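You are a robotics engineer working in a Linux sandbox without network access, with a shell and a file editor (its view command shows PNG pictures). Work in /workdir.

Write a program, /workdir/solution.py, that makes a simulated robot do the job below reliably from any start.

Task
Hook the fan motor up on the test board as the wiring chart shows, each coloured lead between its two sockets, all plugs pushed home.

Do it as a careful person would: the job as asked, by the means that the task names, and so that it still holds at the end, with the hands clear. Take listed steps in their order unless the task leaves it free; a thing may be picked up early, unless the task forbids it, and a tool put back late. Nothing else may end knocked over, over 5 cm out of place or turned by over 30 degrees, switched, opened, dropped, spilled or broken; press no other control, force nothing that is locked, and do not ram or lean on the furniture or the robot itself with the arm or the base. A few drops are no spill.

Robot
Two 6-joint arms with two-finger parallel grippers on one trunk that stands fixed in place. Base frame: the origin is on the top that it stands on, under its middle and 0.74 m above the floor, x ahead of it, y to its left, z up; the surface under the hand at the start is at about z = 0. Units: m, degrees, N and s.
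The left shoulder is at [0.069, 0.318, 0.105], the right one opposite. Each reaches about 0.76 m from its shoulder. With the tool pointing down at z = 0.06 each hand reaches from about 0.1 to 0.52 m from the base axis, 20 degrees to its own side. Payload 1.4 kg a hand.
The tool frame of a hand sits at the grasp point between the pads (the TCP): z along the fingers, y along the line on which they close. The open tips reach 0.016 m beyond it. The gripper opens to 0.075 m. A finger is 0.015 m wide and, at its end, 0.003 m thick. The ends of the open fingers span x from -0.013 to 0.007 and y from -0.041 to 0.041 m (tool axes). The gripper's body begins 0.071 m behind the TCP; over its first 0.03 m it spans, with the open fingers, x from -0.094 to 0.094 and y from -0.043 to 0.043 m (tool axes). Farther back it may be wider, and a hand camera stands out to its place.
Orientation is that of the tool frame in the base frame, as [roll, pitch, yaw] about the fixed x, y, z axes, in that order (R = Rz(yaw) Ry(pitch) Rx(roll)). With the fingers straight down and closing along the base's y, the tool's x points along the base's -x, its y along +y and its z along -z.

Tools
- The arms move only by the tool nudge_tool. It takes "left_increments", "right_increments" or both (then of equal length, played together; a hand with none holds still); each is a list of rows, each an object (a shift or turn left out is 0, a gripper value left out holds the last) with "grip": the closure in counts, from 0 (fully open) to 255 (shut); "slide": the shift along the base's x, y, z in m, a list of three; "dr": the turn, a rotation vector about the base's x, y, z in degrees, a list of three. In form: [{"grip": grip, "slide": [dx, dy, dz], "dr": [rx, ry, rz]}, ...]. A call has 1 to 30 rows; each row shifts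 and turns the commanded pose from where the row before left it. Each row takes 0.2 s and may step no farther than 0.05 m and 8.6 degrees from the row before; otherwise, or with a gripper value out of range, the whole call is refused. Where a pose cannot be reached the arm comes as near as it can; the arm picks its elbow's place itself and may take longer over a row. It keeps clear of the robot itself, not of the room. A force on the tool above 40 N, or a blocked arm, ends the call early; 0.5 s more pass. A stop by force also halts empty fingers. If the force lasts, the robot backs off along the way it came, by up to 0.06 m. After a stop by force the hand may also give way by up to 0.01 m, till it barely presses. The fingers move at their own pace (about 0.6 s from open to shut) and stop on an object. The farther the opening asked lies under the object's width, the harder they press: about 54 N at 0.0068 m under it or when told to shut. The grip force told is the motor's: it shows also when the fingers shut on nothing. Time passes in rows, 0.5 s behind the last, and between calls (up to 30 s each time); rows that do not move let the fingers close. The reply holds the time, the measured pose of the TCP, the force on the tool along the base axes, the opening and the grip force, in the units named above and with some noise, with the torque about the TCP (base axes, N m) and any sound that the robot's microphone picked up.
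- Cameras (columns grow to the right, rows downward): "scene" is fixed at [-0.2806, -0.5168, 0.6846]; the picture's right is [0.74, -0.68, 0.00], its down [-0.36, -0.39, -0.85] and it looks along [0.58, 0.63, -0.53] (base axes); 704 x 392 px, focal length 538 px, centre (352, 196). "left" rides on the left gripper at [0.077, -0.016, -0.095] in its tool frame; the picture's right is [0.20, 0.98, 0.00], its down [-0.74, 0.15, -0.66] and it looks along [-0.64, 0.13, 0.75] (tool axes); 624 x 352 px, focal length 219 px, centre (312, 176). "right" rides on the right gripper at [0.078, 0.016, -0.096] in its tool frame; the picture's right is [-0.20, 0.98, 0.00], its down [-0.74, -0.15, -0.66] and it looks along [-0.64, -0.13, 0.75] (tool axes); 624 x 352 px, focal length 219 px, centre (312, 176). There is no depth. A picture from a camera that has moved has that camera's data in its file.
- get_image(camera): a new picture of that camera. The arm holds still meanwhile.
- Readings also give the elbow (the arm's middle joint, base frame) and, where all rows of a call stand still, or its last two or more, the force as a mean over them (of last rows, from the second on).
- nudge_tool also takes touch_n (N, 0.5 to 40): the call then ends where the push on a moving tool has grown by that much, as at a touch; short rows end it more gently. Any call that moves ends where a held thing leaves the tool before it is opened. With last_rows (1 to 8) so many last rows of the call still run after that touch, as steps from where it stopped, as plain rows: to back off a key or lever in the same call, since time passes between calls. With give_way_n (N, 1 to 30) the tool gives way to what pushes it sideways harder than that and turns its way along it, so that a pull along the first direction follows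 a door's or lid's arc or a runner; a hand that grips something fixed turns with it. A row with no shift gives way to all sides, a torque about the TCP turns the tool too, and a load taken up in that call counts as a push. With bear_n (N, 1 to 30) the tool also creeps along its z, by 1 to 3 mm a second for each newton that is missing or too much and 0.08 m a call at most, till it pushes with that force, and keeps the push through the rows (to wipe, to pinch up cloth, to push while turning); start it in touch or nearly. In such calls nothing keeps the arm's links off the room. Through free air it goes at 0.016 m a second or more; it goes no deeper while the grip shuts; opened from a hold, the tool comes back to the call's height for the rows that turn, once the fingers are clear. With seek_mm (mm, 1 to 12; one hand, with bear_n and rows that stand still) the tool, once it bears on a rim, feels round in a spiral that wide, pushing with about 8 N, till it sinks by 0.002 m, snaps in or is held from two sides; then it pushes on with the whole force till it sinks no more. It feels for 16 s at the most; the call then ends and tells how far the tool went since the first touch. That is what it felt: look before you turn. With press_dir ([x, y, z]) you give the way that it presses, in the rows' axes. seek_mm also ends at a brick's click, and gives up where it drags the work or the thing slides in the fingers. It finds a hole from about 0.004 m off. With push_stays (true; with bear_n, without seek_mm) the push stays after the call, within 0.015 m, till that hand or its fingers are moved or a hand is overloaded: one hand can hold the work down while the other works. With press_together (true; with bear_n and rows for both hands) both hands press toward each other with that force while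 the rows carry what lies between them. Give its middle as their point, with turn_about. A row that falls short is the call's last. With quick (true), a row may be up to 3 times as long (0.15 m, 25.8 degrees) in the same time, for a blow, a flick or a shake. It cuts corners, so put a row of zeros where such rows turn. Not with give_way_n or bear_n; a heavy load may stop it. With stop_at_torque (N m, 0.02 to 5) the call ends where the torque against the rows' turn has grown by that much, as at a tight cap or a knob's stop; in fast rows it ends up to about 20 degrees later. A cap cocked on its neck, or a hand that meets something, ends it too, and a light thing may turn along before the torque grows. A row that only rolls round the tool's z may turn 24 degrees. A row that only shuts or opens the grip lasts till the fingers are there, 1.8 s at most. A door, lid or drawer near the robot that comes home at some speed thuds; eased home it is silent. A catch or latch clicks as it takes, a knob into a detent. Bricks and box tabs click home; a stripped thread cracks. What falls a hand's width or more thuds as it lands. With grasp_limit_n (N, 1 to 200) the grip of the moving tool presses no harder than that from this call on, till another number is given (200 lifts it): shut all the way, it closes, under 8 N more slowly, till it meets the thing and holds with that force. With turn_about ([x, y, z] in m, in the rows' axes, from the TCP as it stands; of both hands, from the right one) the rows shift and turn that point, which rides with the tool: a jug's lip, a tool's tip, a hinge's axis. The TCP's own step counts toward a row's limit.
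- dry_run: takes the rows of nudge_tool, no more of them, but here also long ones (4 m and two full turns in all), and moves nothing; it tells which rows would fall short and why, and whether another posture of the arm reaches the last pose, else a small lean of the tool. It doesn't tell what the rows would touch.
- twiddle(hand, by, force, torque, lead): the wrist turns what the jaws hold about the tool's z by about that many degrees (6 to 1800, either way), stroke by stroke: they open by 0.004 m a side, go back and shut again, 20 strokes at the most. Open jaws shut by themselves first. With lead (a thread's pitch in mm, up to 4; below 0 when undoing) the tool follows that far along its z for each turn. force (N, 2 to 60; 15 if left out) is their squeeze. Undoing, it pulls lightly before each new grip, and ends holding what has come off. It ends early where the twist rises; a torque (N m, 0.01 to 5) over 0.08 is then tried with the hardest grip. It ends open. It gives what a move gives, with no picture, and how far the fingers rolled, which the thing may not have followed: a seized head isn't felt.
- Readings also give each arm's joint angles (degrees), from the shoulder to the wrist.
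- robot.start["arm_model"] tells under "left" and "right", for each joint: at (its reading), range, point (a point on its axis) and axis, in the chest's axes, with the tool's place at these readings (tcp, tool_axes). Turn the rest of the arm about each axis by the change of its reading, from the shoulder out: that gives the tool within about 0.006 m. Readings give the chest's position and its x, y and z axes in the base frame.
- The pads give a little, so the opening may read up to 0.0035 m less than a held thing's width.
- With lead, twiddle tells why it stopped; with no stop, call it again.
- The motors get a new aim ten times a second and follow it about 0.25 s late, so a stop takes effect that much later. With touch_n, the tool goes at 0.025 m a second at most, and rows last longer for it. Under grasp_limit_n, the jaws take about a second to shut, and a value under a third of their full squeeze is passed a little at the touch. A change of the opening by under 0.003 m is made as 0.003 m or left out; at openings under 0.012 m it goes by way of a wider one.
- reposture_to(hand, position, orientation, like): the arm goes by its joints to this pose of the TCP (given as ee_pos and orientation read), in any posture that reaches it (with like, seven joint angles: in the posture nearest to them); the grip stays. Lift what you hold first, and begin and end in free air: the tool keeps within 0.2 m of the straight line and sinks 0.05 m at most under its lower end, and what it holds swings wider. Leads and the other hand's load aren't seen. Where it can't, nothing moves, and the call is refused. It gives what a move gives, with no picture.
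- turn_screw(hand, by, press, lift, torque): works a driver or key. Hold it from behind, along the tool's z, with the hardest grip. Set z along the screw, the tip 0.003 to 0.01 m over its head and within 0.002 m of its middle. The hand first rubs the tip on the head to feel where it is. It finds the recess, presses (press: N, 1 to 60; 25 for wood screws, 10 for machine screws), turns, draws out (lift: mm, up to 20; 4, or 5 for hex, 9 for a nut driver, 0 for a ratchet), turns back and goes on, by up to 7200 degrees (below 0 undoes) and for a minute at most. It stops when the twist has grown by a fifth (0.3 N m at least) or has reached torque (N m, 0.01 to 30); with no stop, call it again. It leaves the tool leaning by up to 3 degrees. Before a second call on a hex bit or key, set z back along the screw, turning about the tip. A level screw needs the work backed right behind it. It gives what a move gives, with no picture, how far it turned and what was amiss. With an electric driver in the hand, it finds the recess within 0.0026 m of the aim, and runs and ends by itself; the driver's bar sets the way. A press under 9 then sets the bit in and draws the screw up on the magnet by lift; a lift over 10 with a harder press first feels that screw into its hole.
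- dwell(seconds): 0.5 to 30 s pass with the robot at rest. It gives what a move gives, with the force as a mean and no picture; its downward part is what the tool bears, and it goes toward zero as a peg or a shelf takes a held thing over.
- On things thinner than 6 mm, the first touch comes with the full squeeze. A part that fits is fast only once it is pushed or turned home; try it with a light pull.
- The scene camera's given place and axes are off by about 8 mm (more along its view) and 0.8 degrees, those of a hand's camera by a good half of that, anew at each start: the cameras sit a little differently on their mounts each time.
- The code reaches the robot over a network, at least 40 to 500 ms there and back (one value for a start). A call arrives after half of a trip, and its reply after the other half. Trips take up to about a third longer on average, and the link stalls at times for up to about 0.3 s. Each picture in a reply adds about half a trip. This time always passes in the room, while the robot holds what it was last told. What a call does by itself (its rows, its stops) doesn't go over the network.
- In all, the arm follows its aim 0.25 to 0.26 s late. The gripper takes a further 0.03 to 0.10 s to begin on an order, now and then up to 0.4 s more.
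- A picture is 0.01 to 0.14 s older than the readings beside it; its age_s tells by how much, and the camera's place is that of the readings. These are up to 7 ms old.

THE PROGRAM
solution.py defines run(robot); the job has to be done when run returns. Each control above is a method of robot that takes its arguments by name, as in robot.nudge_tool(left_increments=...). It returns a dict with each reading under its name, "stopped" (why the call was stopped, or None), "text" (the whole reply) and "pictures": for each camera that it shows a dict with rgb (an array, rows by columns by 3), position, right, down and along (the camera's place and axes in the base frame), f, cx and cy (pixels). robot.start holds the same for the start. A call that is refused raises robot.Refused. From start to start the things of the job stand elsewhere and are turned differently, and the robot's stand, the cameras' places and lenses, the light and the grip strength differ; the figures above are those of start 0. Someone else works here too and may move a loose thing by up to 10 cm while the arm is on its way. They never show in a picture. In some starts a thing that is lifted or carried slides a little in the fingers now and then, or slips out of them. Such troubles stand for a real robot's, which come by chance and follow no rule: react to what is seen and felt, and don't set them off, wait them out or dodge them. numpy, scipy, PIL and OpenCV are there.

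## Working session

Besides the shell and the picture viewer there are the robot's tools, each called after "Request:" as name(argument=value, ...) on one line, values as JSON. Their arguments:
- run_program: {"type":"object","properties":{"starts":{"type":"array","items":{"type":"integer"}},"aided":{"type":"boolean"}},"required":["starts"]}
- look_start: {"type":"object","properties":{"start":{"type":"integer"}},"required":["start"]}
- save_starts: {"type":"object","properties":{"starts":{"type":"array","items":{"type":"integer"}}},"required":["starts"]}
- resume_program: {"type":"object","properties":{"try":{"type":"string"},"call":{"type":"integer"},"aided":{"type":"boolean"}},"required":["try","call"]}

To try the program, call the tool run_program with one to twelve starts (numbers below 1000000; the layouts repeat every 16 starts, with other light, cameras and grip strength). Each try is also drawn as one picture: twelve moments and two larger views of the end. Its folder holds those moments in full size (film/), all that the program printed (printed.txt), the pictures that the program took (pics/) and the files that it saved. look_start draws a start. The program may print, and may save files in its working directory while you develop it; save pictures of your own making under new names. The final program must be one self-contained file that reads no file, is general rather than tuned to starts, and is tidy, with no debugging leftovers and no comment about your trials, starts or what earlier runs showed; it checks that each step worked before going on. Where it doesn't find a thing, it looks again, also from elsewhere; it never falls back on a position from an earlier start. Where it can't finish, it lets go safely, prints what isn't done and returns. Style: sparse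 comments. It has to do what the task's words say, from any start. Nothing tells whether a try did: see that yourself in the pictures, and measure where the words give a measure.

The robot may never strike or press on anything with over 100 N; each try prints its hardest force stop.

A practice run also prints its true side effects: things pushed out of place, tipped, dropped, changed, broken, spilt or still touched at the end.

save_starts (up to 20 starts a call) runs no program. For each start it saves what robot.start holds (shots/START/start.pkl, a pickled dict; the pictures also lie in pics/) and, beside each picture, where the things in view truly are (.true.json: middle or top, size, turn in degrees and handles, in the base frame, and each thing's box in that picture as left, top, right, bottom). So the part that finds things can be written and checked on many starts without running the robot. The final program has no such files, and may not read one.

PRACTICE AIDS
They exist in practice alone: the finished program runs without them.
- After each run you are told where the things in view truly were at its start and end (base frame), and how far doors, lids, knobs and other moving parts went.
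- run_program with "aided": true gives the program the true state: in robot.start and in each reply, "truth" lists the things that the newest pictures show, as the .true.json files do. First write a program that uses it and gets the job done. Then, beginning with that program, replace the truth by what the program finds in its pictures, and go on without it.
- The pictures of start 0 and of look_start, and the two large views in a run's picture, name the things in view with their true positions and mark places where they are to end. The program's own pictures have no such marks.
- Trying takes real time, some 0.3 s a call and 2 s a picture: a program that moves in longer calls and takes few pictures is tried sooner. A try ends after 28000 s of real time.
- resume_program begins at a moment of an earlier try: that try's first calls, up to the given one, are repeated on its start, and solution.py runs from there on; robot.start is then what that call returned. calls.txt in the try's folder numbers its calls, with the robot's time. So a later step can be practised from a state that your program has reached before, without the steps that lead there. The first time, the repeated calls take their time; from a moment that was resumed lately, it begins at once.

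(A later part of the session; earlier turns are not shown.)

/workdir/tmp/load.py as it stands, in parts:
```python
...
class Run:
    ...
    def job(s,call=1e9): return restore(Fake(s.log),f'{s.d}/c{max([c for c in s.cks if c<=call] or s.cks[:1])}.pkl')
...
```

```bash
cd /workdir && cat src/devtools.py exp/j2.py mk.sh sh.py tmp/load.py tmp/ev.py tmp/sub.py; ls runs | tail -20; ls runs/023_start0 | head -50
```

```text
import pickle, os, time, sys, copy, traceback
np.set_printoptions(precision=4, suppress=True, linewidth=200)
cv2.setNumThreads(1)
def TR(az,lean,tilt=0): return tool_axes(math.radians(az),math.radians(lean),math.radians(tilt))
class Rec:
    def __init__(s,robot,base=0): s.r=robot; s.start=robot.start; s.Refused=robot.Refused; s.log=[('start',None,robot.start)]; s.last=robot.start; s.base=base
    def __getattr__(s,name):
        if name.startswith('__'): raise AttributeError(name)
        def f(**kw):
            out=getattr(s.r,name)(**kw); o=dict(out); o['pictures']={k:{a:b for a,b in p.items() if a!='rgb'} for k,p in out.get('pictures',{}).items()}; s.log.append((name,kw,o))
            if 'left_ee_pos' in out: s.last=out
            return out
        return f
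LINES=[]; VIEWS={}; CTX={}; EVENTS=[]
def callno(): return len(CTX['rec'].log)-1+CTX['rec'].base
def say(*a): LINES.append(' '.join(str(x) for x in a))
def mm(v): return np.round(np.asarray(v)*1000,1)
def who(n=2): return '/'.join(f.name for f in traceback.extract_stack()[-n-3:-n] if f.name not in('wrapped','run','wire'))
def event(kind,**kw): EVENTS.append(dict(kw,kind=kind,call=callno(),t=CTX['rec'].last['time_s'],colour=CTX.get('colour'),name=CTX.get('name')))
View.__getstate__=lambda s:{k:x for k,x in s.__dict__.items() if k not in('rgb','log')}
_look=Arm.look
def look(self):
    v=_look(self)
    if 'rec' in CTX:
        cell=CTX['job'].cell; o=cell.other(self); v.call=callno()
        VIEWS[v.call]=dict(v.__getstate__(),side=self.side,who=who(),held=self.held and (self.held.tip.copy(),self.held.axis.copy()),colour=CTX.get('colour'),name=CTX.get('name'),boxes=cell.boxes,other=(o.q,o.opening))
        say(f'#{v.call} look {self.side[0]} {who()}')
    return v
Arm.look=look
_run=Arm.run
def arm_run(self,path,*a,**kw):
    try: _run(self,path,*a,**kw)
    finally:
        if 'rec' in CTX: rep(self,who()+f' n{len(path)}')
Arm.run=arm_run
def rep(arm,tag=''):
    p,R=arm.pose(); g,G=arm.pose(arm.want); out=arm.robot.last; cell=CTX['job'].cell
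    extra=[l for l in out['text'].split('\n') if not any(l.startswith(k) for k in ('time_s','left_','right_','chest','left joints allow','right joints allow'))]
    ins=CTX.get('ins'); tip=f' tip{mm(ins.tip())}' if ins and arm.held is not None else ''
    say(f"#{callno()} {out['time_s']} {arm.side[0]} {tag} p{np.round(cell.local(p)*1000).astype(int)} e{mm(p-g)} r{np.round(np.degrees(rotvec(R@G.T)),1)} F{arm.force} op {arm.opening}{tip}",extra or '')
def spy(owner,name,before=None,after=None):
    f=owner[name] if isinstance(owner,dict) else getattr(owner,name)
    def wrapped(*a,**kw):
        if 'rec' not in CTX: return f(*a,**kw)
        if before: before(*a,**kw)
        try: out=f(*a,**kw)
        except Setback as e:
            if not hasattr(e,'told'): e.told=1; say('SETBACK',name,e); event('setback',where=name,why=str(e))
            raise
        if after: after(out,*a,**kw)
        return out
    owner.__setitem__(name,wrapped) if isinstance(owner,dict) else setattr(owner,name,wrapped)
def pl(p): cell=CTX['job'].cell; return f"{np.round(cell.local(p.at(HOLD))*1000).astype(int)} yaw {np.degrees(bearing(p.axis)):.0f} pitch {np.degrees(np.arcsin(p.axis[2])):.0f} s{p.score:.2f}"
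def _connect(job,colour): CTX.update(colour=colour,name=None,ins=None); checkpoint(job,f'c{callno()}'); say('=====',colour,job.vacant(colour),'cpu %.0f'%time.process_time()); event('connect'); finish(CTX['rec'],False)
spy(Job,'connect',_connect)
spy(Job,'fetch',None,lambda out,job,c:(CTX.update(name=out[1]),event('fetched',side=out[0].side,angle=angle_of(out[0].held))))
spy(Job,'put_down',lambda *a:(CTX.update(ins=None),event('put_down')))
spy(Job,'recover')
def _plan(w,job,c,plug):
    if 'put_down' not in who(3): say('   plan',pl(plug),'->','none' if len(w)==1 else f'{w[1].side} cost {w[0]:.2f} phi {np.degrees(w[3]):.0f} open {w[4]} to {w[5]}'); CTX['plug']=plug
spy(Job,'plan',None,_plan)
spy(Finder,'look',None,lambda sc,f,arm:say('   known',CTX['colour'],[pl(p) for p in f.known[CTX['colour']][:4]]))
spy(globals(),'take',lambda cell,arm,*a:event('take',plug=pl(CTX['plug'])))
spy(globals(),'pivot',lambda cell,arm,wall:(CTX.update(ins=None),say('   wall',wall),event('pivot',wall=wall,angle=angle_of(arm.held))))
spy(globals(),'gauge',None,lambda o,cell,arm,wall,flat:(say('   GAUGE T',mm(arm.held.tip),'phi %.1f'%np.degrees(angle_of(arm.held))),event('gauge',tip=arm.held.tip.copy(),angle=angle_of(arm.held),wall=wall,side=arm.side)))
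spy(Insertion,'approach',lambda s:CTX.update(ins=s),lambda o,s:say('   T',mm(s.arm.held.tip),'phi %.1f'%np.degrees(angle_of(s.arm.held)),'socket corr',mm(s.socket-s.cell.place(SOCKETS[CTX['name']]))))
spy(Insertion,'wiggle',None,lambda o,s,spot:event('wiggle',tip=s.tip()))
spy(Insertion,'enter',None,lambda o,s:event('entered',T=(s.socket+s.tip()[2]*UP-s.arm.pose()[0])@s.arm.pose()[1],guess=s.arm.held.tip.copy(),ok=o))
spy(Insertion,'land',None,lambda o,s,spot:event('land',spot=spot,tip=s.tip()))
def _seated(o,s):
    p,R=s.arm.pose(); T=(s.socket-HOME*UP-p)@R; ax=-UP@R
    say('   SEATED T',mm(T),'phi %.1f side %.1f'%(np.degrees(np.arctan2(ax[0],ax[2])),np.degrees(ax[1]))); event('seated',T=T,axis=ax,side=s.arm.side,guess=s.arm.held.tip.copy(),snap='snap' in s.arm.heard)
spy(Insertion,'seat',None,_seated)
def finish(rec,full=True):
    open('say.txt','w').write('\n'.join(LINES)+'\n')
    if full: pickle.dump(rec.log,open('log.pkl','wb')); pickle.dump(VIEWS,open('views.pkl','wb')); pickle.dump(EVENTS,open('events.pkl','wb'))
class _P(pickle.Pickler):
    def persistent_id(s,o):
        if isinstance(o,Rec) or type(o).__name__ in('Fake','Sim'): return 'robot'
        if isinstance(o,type) and globals().get(o.__name__) is o and o.__module__ not in ('builtins',) and not o.__module__.startswith(('scipy','numpy')): return o.__name__
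def checkpoint(job,name):
    with open(name+'.pkl','wb') as f: _P(f).dump(job)
def restore(robot,f):
    class U(pickle.Unpickler):
        def persistent_load(s,k): return robot if k=='robot' else globals()[k]
    return U(open(f,'rb')).load()
def session(robot,body,resume=None):
    rec=Rec(robot,int(resume.split('/c')[-1][:-4]) if resume else 0); job=restore(rec,resume) if resume else Job(rec); CTX.update(rec=rec,job=job)
    import builtins; globals()['print']=lambda *a:say('PRINT',*a)
    try: body(job)
    except Exception: say(traceback.format_exc()); builtins.print('CRASH',traceback.format_exc()[-300:])
    finally:
        checkpoint(job,f'c{callno()}'); finish(rec); builtins.print('seated',len(job.seated),'setbacks',sum(e['kind']=='setback' for e in EVENTS),'cpu %.0f'%time.process_time())
def run(robot):
    def body(job):
        job.prepare()
        for colour in WIRING:
            job.wire(colour,5)
        for arm in job.cell.arms: job.cell.park(arm)
    session(robot,body)
cd /workdir; cat src/kin.py src/see.py src/arm.py src/cell.py src/plugs.py src/find.py src/moves.py src/job.py src/devtools.py $1 > solution.py; python3 -m py_compile solution.py
# usage: sh.py run cols scale [crop x0,y0,x1,y1|-] calls... (run/call allowed) -> tmp/a.png
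import sys, glob, cv2, numpy as np
exec(open('/workdir/tmp/pics.py').read())
a=sys.argv[1:]; run,cols,sc,crop=a[0],int(a[1]),float(a[2]),a[3]; ims=[]
for k in a[4:]:
    r,k=k.split('/') if '/' in k else (run,k)
    f=picfiles(r)[int(k)]; im=cv2.resize(cv2.imread(f),(624,352))
    if crop!='-':
        x0,y0,x1,y1=map(int,crop.split(','))
        if 'right' in f: x0,x1=624-x1,624-x0
        im=im[y0:y1,x0:x1]
    im=(255*(im/255)**0.8).astype(np.uint8)
    im=cv2.resize(im,None,fx=sc,fy=sc,interpolation=cv2.INTER_CUBIC if sc>1 else cv2.INTER_AREA).copy()
    cv2.putText(im,f'{r}/{k}',(4,14),0,0.45,(0,255,0),1); ims.append(im)
while len(ims)%cols: ims.append(ims[0]*0)
cv2.imwrite('/workdir/tmp/a.png',np.vstack([np.hstack(ims[i:i+cols]) for i in range(0,len(ims),cols)]))
exec(open('/workdir/dev.py').read()); loadsrc('see','arm','cell','plugs','find','moves','job','devtools'); exec(open('/workdir/tmp/pics.py').read())
class Run:
    def __init__(s,r):
        s.r=r; s.d=rdir(r); s.log=pickle.load(open(s.d+'/log.pkl','rb')); s.V=pickle.load(open(s.d+'/views.pkl','rb')); s.E=pickle.load(open(s.d+'/events.pkl','rb'))
        s.cks=sorted(int(f.split('/c')[-1][:-4]) for f in glob.glob(s.d+'/c[0-9]*.pkl'))
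    def job(s,call=1e9): return restore(Fake(s.log),f'{s.d}/c{max([c for c in s.cks if c<=call] or s.cks[:1])}.pkl')
    def view(s,k):
        v=View.__new__(View); v.__dict__.update(s.V[k]); v.rgb=cv2.imread(picfiles(s.r)[k])[...,::-1].copy(); v.log=np.log(v.rgb.astype(np.float32)+8); return v
    def scene(s,k):
        job=s.job(k); cell=job.cell; v=s.view(k); arm=cell.arms[v.side=='right']; o=cell.other(arm); o.q,o.opening=v.other; cell.boxes=v.boxes
        return Scene(cell,arm,v)
def draw(sc,plugs,im=None):
    im=sc.view.rgb.copy() if im is None else im
    for p in plugs:
        for d,col in ((0,(255,0,0)),(0.017,(0,255,0)),(0.055,(0,0,255))): cv2.circle(im,tuple((sc.view.project(p.at(d))-.5).round().astype(int).tolist()),1,col,-1)
    return im
import sys,glob,pickle,numpy as np
for d in sorted(glob.glob(f'/workdir/runs/{sys.argv[1]}*')):
    E=pickle.load(open(d+'/events.pkl','rb')); print('##',d.split('/')[-1]); line=''; bad=False; col=None
    def flush():
        if line and (bad or len(sys.argv)>2): print(line)
    for e in E:
        k=e['kind']
        if k=='connect': flush(); line=f"{e['call']} {e['colour'][:3]}"; bad=False; n=0
        elif k=='take': line+=' '+e['plug'].replace('yaw ','y').replace('pitch ','p').replace('  ',' ').replace('  ',' ').replace('[ ','[')
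        elif k=='fetched': line+=f" {e['side'][0]}{np.degrees(e['angle']):.0f}>{e['name']}"
        elif k=='gauge': line+=f" g{np.degrees(e['angle']):.0f}"
        elif k=='land': n+=1
        elif k=='entered': line+=f" L{n-1}{'' if e['ok'] else 'x'}"; bad|=n>4; n=0
        elif k=='seated': line+=' OK' if e['snap'] else ' ok-nosnap'; bad|=not e['snap']
        elif k=='put_down': line+=' put'
        elif k=='setback': line+=f" !{e['call']} {e['why'].replace('the ','')[:60]}"; bad=True
        elif k=='note': line+=' '+e['text']
    flush()
def sub(f,*pairs):
    s=open('/workdir/'+f).read()
    for a,b in zip(pairs[::2],pairs[1::2]):
        assert s.count(a)==1,(f,a,s.count(a)); s=s.replace(a,b)
    open('/workdir/'+f,'w').write(s)
021_start1
021_start10
021_start11
021_start12
021_start13
021_start14
021_start15
021_start2
021_start4
021_start5
021_start6
021_start9
022_start4
022_start8
023_start0
023_start1
023_start11
023_start3
023_start4
023_start8
c125.pkl
c143.pkl
c183.pkl
c206.pkl
c241.pkl
c279.pkl
c317.pkl
c34.pkl
c353.pkl
c380.pkl
c383.pkl
c386.pkl
c389.pkl
c420.pkl
c430.pkl
c468.pkl
c530.pkl
c564.pkl
c574.pkl
c584.pkl
c609.pkl
c632.pkl
c65.pkl
c684.pkl
c723.pkl
c95.pkl
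calls.txt
events.pkl
film
film.png
log.pkl
pics
printed.txt
say.txt
solution.py
views.pkl
```

```bash
cd /workdir && python3 tmp/ev.py 023 all
```

```text
## 023_start0
34 bla [150 305 6] y-100 p0 s0.46 l93>RUN g15 L2 OK
65 bla [103 212 6] y114 p0 s0.56 l93>A g25 L1 OK
95 red [-65 267 6] y-55 p0 s0.86 l57>3 g22 L3 OK
125 red !143 red plug does not lie still
143 red [-28 194 18] y121 p-2 s0.46 l-69>HI g-2 g4 g3 L2 OK
183 blu [-96 -214 6] y94 p0 s0.76 l75>COM g17 L1 OK
206 blu !241 no loose blue plug in sight
241 blu !279 no loose blue plug in sight
279 blu !317 no loose blue plug in sight
317 blu !353 no loose blue plug in sight
353 whi [208 259 6] y-77 p0 s0.86 l69>LOW g24 L2 OK
380 whi !383 no way to take white plug
383 whi !386 no way to take white plug
386 whi !389 no way to take white plug
389 whi [257 224 7] y41 p-2 s0.87 l-51>1 g2 g10 L1 OK
420 yel [162 -305 7] y127 p-0 s0.89 r-81>None put
430 yel [-104 -68 8] y80 p-2 s0.78 l57>2 g18 L2 ok-nosnap
468 yel [115 -222 7] y-95 p-0 s0.86 l75>MID g19 L7x g1 g42 L1 OK
530 bro [55 309 6] y-78 p0 s0.70 l75>L g30 g20 L2 OK
564 bro [25 207 15] y151 p-1 s0.68 !574 fingers did not shut on a plug
574 bro [21 207 10] y160 p1 s0.68 !584 fingers did not shut on a plug
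584 bro !609 brown plug is not where it was
609 bro !632 brown plug is not where it was
632 pur [-51 -268 6] y86 p0 s0.81 l87>B g29 g14 L7x g36 L1 OK
684 pur [3 -231 7] y-133 p-0 s0.83 l93>AUX g34 g23 L2 OK
## 023_start1
34 bla [113 259 6] y-104 p0 s0.46 l69>RUN g18 L1 OK
70 bla [128 210 14] y109 p-1 s0.65 l75>A g26 L1 OK
95 red [-29 257 7] y-62 p0 s0.89 l57>3 g17 L1 OK
120 red [141 152 20] y69 p-3 s0.75 l81>HI g-18 g44 g27 L4 OK !179 left arm stopped: out of reach
179 blu [-15 -272 6] y98 p2 s0.70 l93>COM g15 L7x g29 g-25 L1 ok-nosnap
238 blu !267 blue plug is not where it was
267 blu !274 blue plug is not where it was
274 blu !279 no way to take blue plug
279 blu !295 blue plug is not where it was
295 whi [231 267 7] y-93 p0 s0.90 l87>LOW g22 L6 OK
329 whi !337 white plug is not where it was
337 whi !343 white plug is not where it was
343 whi !352 white plug is not where it was
352 whi !358 white plug is not where it was
358 yel [139 -287 7] y129 p-0 s0.80 r63>None put
368 yel [157 -231 7] y27 p-1 s0.83 l57>MID g-24 g20 L1 ok-nosnap
407 yel [-47 -219 7] y-149 p-0 s0.61 l-51>2 g44 g-4 g42 L7x g-2 L1 ok-nosnap
480 bro [61 247 6] y-96 p1 s0.76 l57>L g-25 g26 L1 ok-nosnap
515 bro [20 230 6] y110 p0 s0.65 l93>IN g23 L1 OK
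543 pur [86 -310 7] y104 p0 s0.90 r57>B g13 L1 OK
566 pur [45 -264 7] y-105 p0 s0.87 r81>AUX g35 g29 g27 L1 OK
## 023_start11
35 bla [104 245 6] y-81 p-0 s0.61 l57>A g30 g25 L1 OK
69 bla [112 170 19] y66 p0 s0.75 l81>RUN g28 g28 g27 L2 OK
119 red [-115 161 6] y-105 p-0 s0.84 l57>3 g28 g26 L1 OK
149 red !185 no loose red plug in sight
185 red !221 no loose red plug in sight
221 red !257 no loose red plug in sight
257 red !293 no loose red plug in sight
293 blu [-124 -246 6] y121 p0 s0.85 r63>None put
304 blu [-167 -105 6] y164 p0 s0.79 l69>N g29 g26 L1 OK
338 blu [123 -14 54] y-79 p2 s0.82 l-51>COM g48 g-11 g45 L7x !401 blue plug did not get into socket COM put
405 blu [-104 93 6] y108 p0 s0.79 l81>COM g35 g31 g30 L2 OK
446 whi [182 260 7] y-74 p-0 s0.87 l57>LOW g26 L2 OK
473 whi [228 166 19] y89 p1 s0.81 l93>1 g30 g25 L1 OK
505 yel [198 -304 7] y104 p1 s0.85 r75>2 g29 g26 L2 OK
542 yel [185 -214 7] y-54 p-2 s0.71 r-75>None put
558 yel [-53 -277 8] y-121 p-7 s0.76 l-63>MID g-5 g-1 g1 L2 OK
601 bro [76 278 6] y-87 p-0 s0.74 l57>L g12 L2 OK
625 bro [13 226 7] y108 p-1 s0.79 l93>IN g29 g29 g29 L6 OK
673 pur [20 -288 7] y55 p-0 s0.84 r51>B g11 L2 OK
700 pur [70 -249 7] y-72 p0 s0.86 r87>AUX g33 g23 L2 OK
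## 023_start3
35 bla [116 285 6] y-109 p0 s0.51 l63>None put
53 bla [177 243 10] y-12 p-16 s0.61 !67 fingers did not shut on a plug
67 bla [171 249 7] y-15 p-0 s0.63 r57>RUN g16 L1 OK
98 bla [106 214 7] y104 p-1 s0.58 r-69>A g48 g-18 g49 L7x g50 L7x !173 black plug did not get into socket A put
177 bla [-59 -87 7] y97 p-1 s0.52 !190 right arm stopped: stopped in row 1 (right hand): force on t
190 red [-116 221 6] y-113 p1 s0.82 r81>3 g28 g24 L1 OK
221 red [-11 216 7] y145 p-1 s0.84 r-51>HI g2 g14 L1 OK
255 blu [-78 -280 6] y83 p0 s0.62 r57>COM g14 L2 OK
281 blu [158 -130 19] y-111 p-0 s0.80 !323 fingers did not shut on a plug
323 blu [158 -130 19] y-112 p-0 s0.81 !333 fingers did not shut on a plug
333 blu !361 blue plug is not where it was
361 blu !383 blue plug is not where it was
383 whi [267 292 7] y8 p0 s0.79 r-51>LOW g-1 g16 L2 OK
416 whi !451 no loose white plug in sight
451 whi !489 white plug is not where it was
489 whi [69 147 19] y47 p-1 s0.87 r-63>1 g-1 g0 g1 L7x g2 L1 OK
562 yel [134 -293 7] y84 p-0 s0.83 r69>MID g11 L2 OK
588 yel !624 no loose yellow plug in sight
624 yel !657 no loose yellow plug in sight
657 yel !692 no loose yellow plug in sight
692 yel !727 no loose yellow plug in sight
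727 bro [29 246 6] y-90 p0 s0.64 l51>L g26 L1 OK
751 bro [66 213 8] y105 p-0 s0.73 r75>IN g21 L1 OK
778 pur [4 -265 7] y80 p-0 s0.82 r57>B g15 L7 OK
817 pur [69 -215 7] y-106 p-1 s0.82 r87>AUX !830 right arm stopped: stopped in row 2 (right hand): force on t put
834 pur [23 -211 6] y-166 p1 s0.86 !843 right arm stopped: stopped in row 1 (right hand): force on t
843 pur [20 -205 10] y-173 p-0 s0.86 !852 fingers did not shut on a plug
852 pur [17 -204 12] y-174 p0 s0.85 !862 fingers did not shut on a plug
## 023_start4
35 bla [103 302 6] y-107 p-0 s0.54 l63>None put
54 bla [-163 34 6] y-131 p0 s0.48 r63>A g31 g29 g30 L1 OK
95 bla [-72 146 7] y121 p-1 s0.50 r-69>RUN g48 g-8 g5 L1 OK
137 red !153 red plug does not lie still
153 red !170 red plug does not lie still
170 red !186 red plug does not lie still
186 red !202 red plug does not lie still
202 red !218 red plug does not lie still
218 blu [-6 -274 6] y99 p0 s0.73 r57>COM g9 !230 socket COM is out of reach put
235 blu [24 -210 18] y-90 p-1 s0.80 r93>COM g2 g36 g26 L1 OK
280 blu [-63 -1 7] y-79 p-0 s0.87 !292 fingers did not shut on a plug
292 blu [-66 0 6] y-93 p1 s0.82 !301 right arm stopped: stopped in row 1 (right hand): force on t
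301 blu [-62 1 6] y-89 p1 s0.84 !311 fingers did not shut on a plug
311 whi [252 264 6] y-86 p-0 s0.83 l57>1 g24 L7x g24 L2 ok-nosnap
367 whi [202 213 7] y43 p-2 s0.87 l-69>None put
383 whi [172 265 8] y51 p-1 s0.86 r-51>LOW g-2 g2 g36 L6 ok-nosnap
437 yel [164 -261 7] y105 p1 s0.83 r69>MID g30 g22 L7x g12 L5 OK
498 yel !535 yellow plug is not where it was
535 yel !567 no loose yellow plug in sight
567 yel !587 no way to take yellow plug
587 yel !611 no loose yellow plug in sight
611 bro [21 269 6] y-101 p-0 s0.78 l57>L g21 L1 OK
634 bro [60 214 13] y97 p-3 s0.67 l93>IN g18 L2 OK
664 pur [40 -296 6] y92 p0 s0.83 r57>B g9 L2 OK
690 pur [72 -231 7] y-75 p-0 s0.84 r93>AUX g33 g29 g26 L1 OK
## 023_start8
34 bla [143 295 6] y-95 p-0 s0.64 l57>A g12 L7x g25 L1 OK
86 bla !111 black plug is not where it was
111 bla !127 black plug is not where it was
127 bla !132 black plug is not where it was
132 bla !155 black plug is not where it was
155 red [-108 148 6] y-102 p0 s0.81 l57>3 g24 L1 OK
182 red [-48 200 19] y132 p-1 s0.78 l87>HI g33 g23 L1 OK
217 blu [-84 -242 7] y85 p-1 s0.80 r-63>None put
227 blu [-136 -203 7] y-95 p-3 s0.84 l-45>N g-1 g3 g3 L1 OK
266 blu [-60 122 10] y-94 p-15 s0.70 !287 fingers did not shut on a plug
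287 blu [-66 103 6] y-110 p-2 s0.74 !297 fingers did not shut on a plug
297 blu [-66 98 6] y-104 p-1 s0.76 l-51>COM !311 left arm stopped: stopped in row 11 (left hand): held thing 
314 whi [198 245 7] y-85 p-0 s0.87 l57>LOW g16 L2 OK
340 whi !346 no way to take white plug
346 whi !352 no way to take white plug
352 whi !364 no way to take white plug
364 whi !379 no way to take white plug
379 yel [213 -260 7] y61 p-1 s0.94 r-51>2 g-2 g2 g5 L1 OK
413 yel [22 -227 9] y-52 p-7 s0.78 r87>MID g-22 g42 g-25 !454 socket MID is out of reach put
458 yel [25 -225 7] y-153 p-0 s0.90 r75>MID g33 g26 L1 ok-nosnap
495 bro [18 264 6] y-94 p-0 s0.69 l57>L g7 L2 OK
521 bro [54 213 12] y86 p-3 s0.67 l93>IN g31 g25 L1 OK
557 pur [34 -323 7] y122 p0 s0.87 r57>B g15 L4 OK
589 pur [56 -263 7] y-97 p0 s0.88 r81>AUX g31 g25 L1 OK
```

View /workdir/runs/023_start0/film.png

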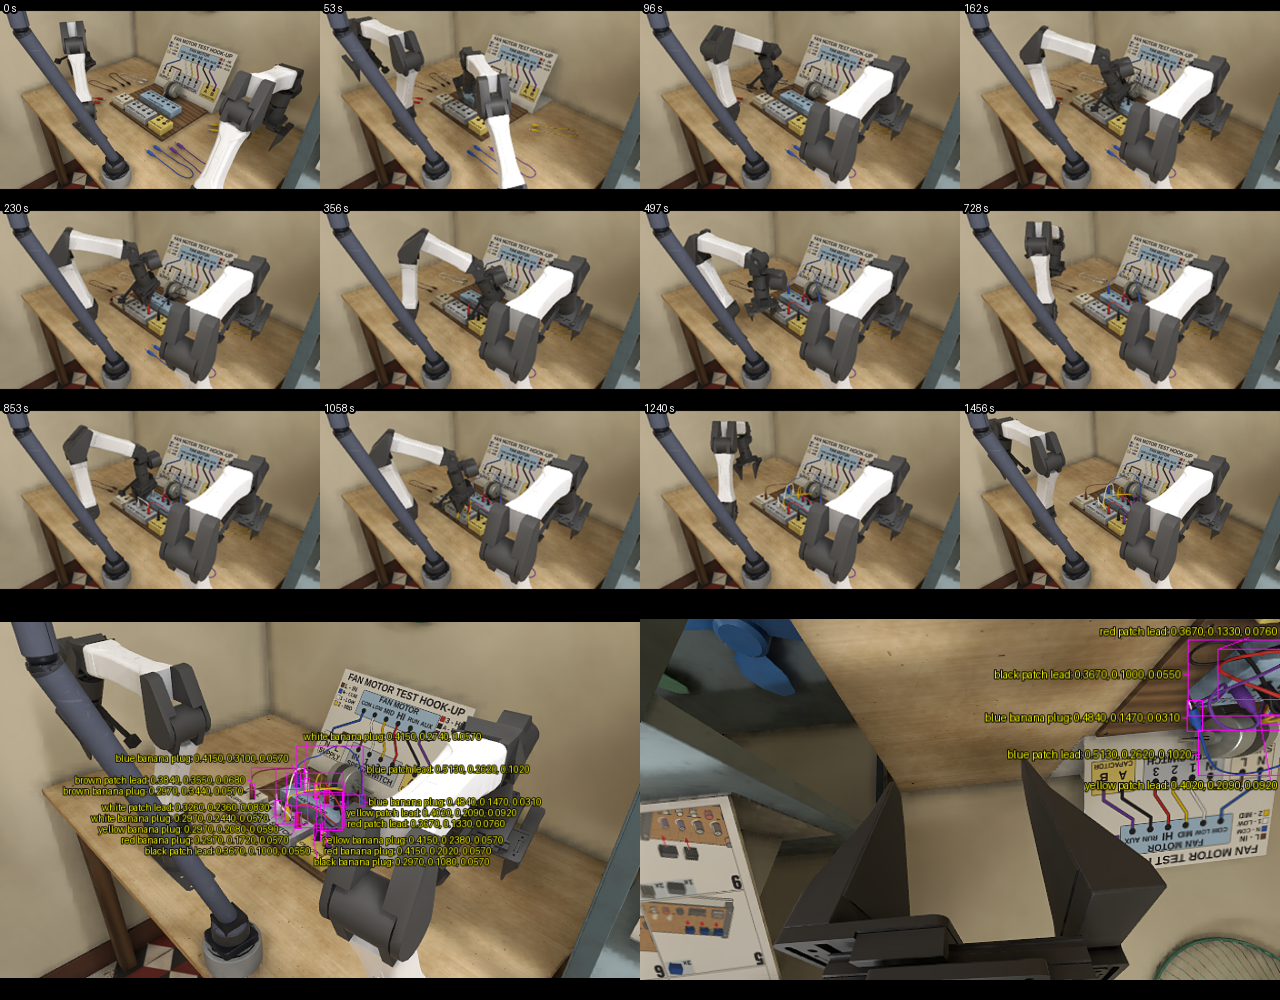

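```bash
cd /workdir && cat dev.py sim.py tmp/pics.py; cat > tmp/q1.py <<'E'
exec(open('/workdir/tmp/load.py').read())
r=Run('023_0'); job=r.job(34); cell=job.cell
for arm in cell.arms: print(arm.side, arm.chain.base, np.degrees(arm.chain.lo), np.degrees(arm.chain.hi), arm.chain.links, arm.chain.wrist, arm.chain.shoulder)
print(cell.board)
for n,kw,o in r.log[60:66]:
    if 'truth' in o: print(n,o['truth'][:3]); break
E
OMP_NUM_THREADS=1 python3 tmp/q1.py
```

```text
import pickle, json, glob, os, sys
exec(open('/workdir/src/kin.py').read())
np.set_printoptions(precision=4,suppress=True,linewidth=160)
def loadpic(f):
    f=f[:-4] if f.endswith('.png') else f
    d=json.load(open(f+'.json')); d={k:(np.array(v) if isinstance(v,list) else v) for k,v in d.items()}
    d['rgb']=cv2.imread(f+'.png')[...,::-1].copy(); return d
def proj(p,X):
    d=np.asarray(X)-p['position']; z=d@p['along']
    return np.stack([p['cx']+p['f']*(d@p['right'])/z,p['cy']+p['f']*(d@p['down'])/z],-1)
def rect(p,z,x0,x1,y0,y1,res):
    xs=np.arange(x1,x0,-res); ys=np.arange(y1,y0,-res)
    X=np.stack(np.broadcast_arrays(xs[:,None],ys[None,:],z),-1)
    uv=(proj(p,X)-0.5).astype(np.float32)
    uv[(X-p['position'])@p['along']<0.01]=-10
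    return cv2.remap(p['rgb'],uv[...,0],uv[...,1],cv2.INTER_CUBIC)
def save(f,im): cv2.imwrite(f,np.ascontiguousarray(im[...,::-1]))
def grid(ims,cols):
    ims=list(ims)
    while len(ims)%cols: ims.append(ims[0]*0)
    return np.vstack([np.hstack(ims[i:i+cols]) for i in range(0,len(ims),cols)])
def loadsrc(*names):
    for n in names: exec(open(f'/workdir/src/{n}.py').read(),globals())
class Fake:
    Refused=Exception
    def __init__(s,log): s.start=log[0][2]; s.log=log
def viewof(arm,pic):
    arm.robot=type('R',(),{'get_image':lambda s,camera:{'pictures':{camera:pic}}})()
    return arm.look()
# kinematic stand-in for the robot (dev only)
import copy
class Sim:
    Refused=type('Refused',(Exception,),{})
    def __init__(s,start):
        s.start=pickle.load(open(f'/workdir/shots/{start}/start.pkl','rb')); s.t=0; s.n=0
        s.pose={k:(np.array(s.start[k+'_ee_pos']),Rotation.from_euler('xyz',s.start[k+'_orientation'],degrees=True).as_matrix()) for k in('left','right')}
        s.pose0=dict(s.pose); s.op={'left':.075,'right':.075}; s.trace=[]
    def nudge_tool(s,**kw):
        for k in s.pose:
            rows=kw.get(k+'_increments',[]); assert len(rows)<=30
            for r in rows:
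                p,R=s.pose[k]; assert np.linalg.norm(r.get('slide',[0]))<=.05 and np.linalg.norm(r.get('dr',[0]))<=8.6
                s.pose[k]=p+r.get('slide',0),rot(np.radians(r.get('dr',[0,0,0])))@R; s.t+=.2; s.trace.append((k,*s.pose[k]))
                if 'grip' in r: s.op[k]=max(.012,.075*(1-r['grip']/255))
        s.t+=.8; s.n+=1; out={k:v for k,v in s.start.items() if k not in('pictures','arm_model')}; out['time_s']=round(s.t,1); out['text']=''; out['stopped']=None
        for k,(p,R) in s.pose.items(): out[k+'_ee_pos']=p; out[k+'_orientation']=Rotation.from_matrix(R).as_euler('xyz',degrees=True); out[k+'_opening']=s.op[k]
        return out
    def get_image(s,camera):
        s.t+=.3; pic=dict(s.start['pictures'][camera])
        if camera!='scene':
            (p0,R0),(p,R)=s.pose0[camera],s.pose[camera]; M=R@R0.T
            pic['position']=p+M@(np.array(pic['position'])-p0)
            for k in('right','down','along'): pic[k]=M@np.array(pic[k])
        return {'pictures':{camera:pic}}
import glob,pickle,functools
def rdir(r): return r if r.startswith('/') else f'/workdir/runs/{r.replace("_","_start") if "start" not in r else r.split("/")[-1]}'
@functools.lru_cache(None)
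def picfiles(r):
    V=pickle.load(open(rdir(r)+'/views.pkl','rb')); F=sorted(glob.glob(rdir(r)+'/pics/*.png'),key=lambda f:int(f.split('/')[-1].split('_')[0]))
    return dict(zip(V,F[len(F)-len(V):]))
left [0.06   0.2998 0.    ] [-148.  -88.    2.  -88.    2. -118.] [173. 118. 175.  88. 178. 118.] [0.264  0.2522 0.074 ] [-0.0441 -0.     -0.1662] (np.float64(0.020041207548448767), np.float64(0.105))
right [ 0.06   -0.3002  0.    ] [-148.  -88.    2.  -88.    2. -118.] [173. 118. 175.  88. 178. 118.] [0.264  0.2522 0.074 ] [-0.044   0.     -0.1663] (np.float64(0.020000999975001255), np.float64(0.105))
[0.296  0.229  0.0037]
nudge_tool [{'name': 'brown patch lead', 'centre': [0.314, 0.638, 0.003], 'corners': [[0.286, 0.704, 0.002], [0.313, 0.549, 0.007], [0.35, 0.557, 0.007], [0.315, 0.712, 0.002]], 'top_z': 0.007}, {'name': 'brown banana plug', 'centre': [0.318, 0.522, 0.007], 'size': [0.013, 0.013, 0.055], 'yaw': 7.0, 'tilt': 90, 'foot_top_z': [0.0, 0.013]}, {'name': 'brown banana plug', 'centre': [0.355, 0.53, 0.007], 'size': [0.013, 0.013, 0.055], 'yaw': -168.0, 'tilt': 90, 'foot_top_z': [0.0, 0.013]}]
```

```bash
cd /workdir && grep -n "look" runs/023_start0/say.txt | awk '{print $1,$3,$4}' | tr '\n' ';' | cut -c1-1800; ls runs/023_start0/film
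```

```text
2:#2 l body/prepare/calibrate;4:#4 l body/prepare/calibrate;6:#6 l body/prepare/calibrate;8:#8 l body/prepare/calibrate;10:#10 l body/prepare/calibrate;12:#12 l body/prepare/calibrate;14:#14 l body/prepare/calibrate;16:#16 l body/prepare/calibrate;19:#20 r body/prepare/calibrate;21:#22 r body/prepare/calibrate;23:#24 r body/prepare/calibrate;25:#26 r body/prepare/calibrate;27:#28 r body/prepare/calibrate;29:#30 r body/prepare/calibrate;31:#32 r body/prepare/calibrate;33:#34 r body/prepare/calibrate;36:#36 r search/look;40:#39 l search/look;45:#42 l fetch/look;51:#46 l connect;61:#54 l connect/approach;63:#56 l connect/approach;77:#67 l search/look;80:#69 l search/look;84:#72 l search/look;89:#75 l fetch/look;95:#79 l connect;105:#87 l connect/approach;107:#89 l connect/approach;121:#98 l fetch/look;127:#102 l connect;137:#110 l connect/approach;139:#112 l connect/approach;158:#128 l search/look;162:#131 l search/look;167:#134 l fetch/look;172:#137 l fetch/look;177:#140 l fetch/look;182:#143 l fetch/look;190:#146 l search/look;195:#149 l fetch/look;201:#153 l connect;227:#173 l connect/approach;229:#175 l connect/approach;243:#185 l fetch/look;249:#189 l connect;259:#197 l connect/approach;261:#199 l connect/approach;274:#209 l search/look;278:#213 r search/look;282:#216 r search/look;286:#219 l search/look;290:#222 l search/look;294:#225 l search/look;298:#228 r search/look;302:#231 l search/look;305:#233 l search/look;308:#235 l search/look;312:#238 r search/look;316:#241 r search/look;323:#244 r search/look;326:#246 r search/look;330:#249 l search/look;334:#253 l search/look;338:#257 r search/look;342:#260 l search/look;346:#263 r search/look;350:#266 l search/look;354:#270 l search/look;358:#273 l search/look;361:#276 l search/look;365:#279 l search/look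;372:#282 r s
00_0s.png
01_53s.png
02_96s.png
03_162s.png
04_230s.png
05_356s.png
06_497s.png
07_728s.png
08_853s.png
09_1058s.png
10_1240s.png
11_1456s.png
```

```bash
cd /workdir && python3 sh.py 023_0 3 0.85 - 42 67 72 75 128 134 209 219 222 225 231 235
```

```text
(no output)
```

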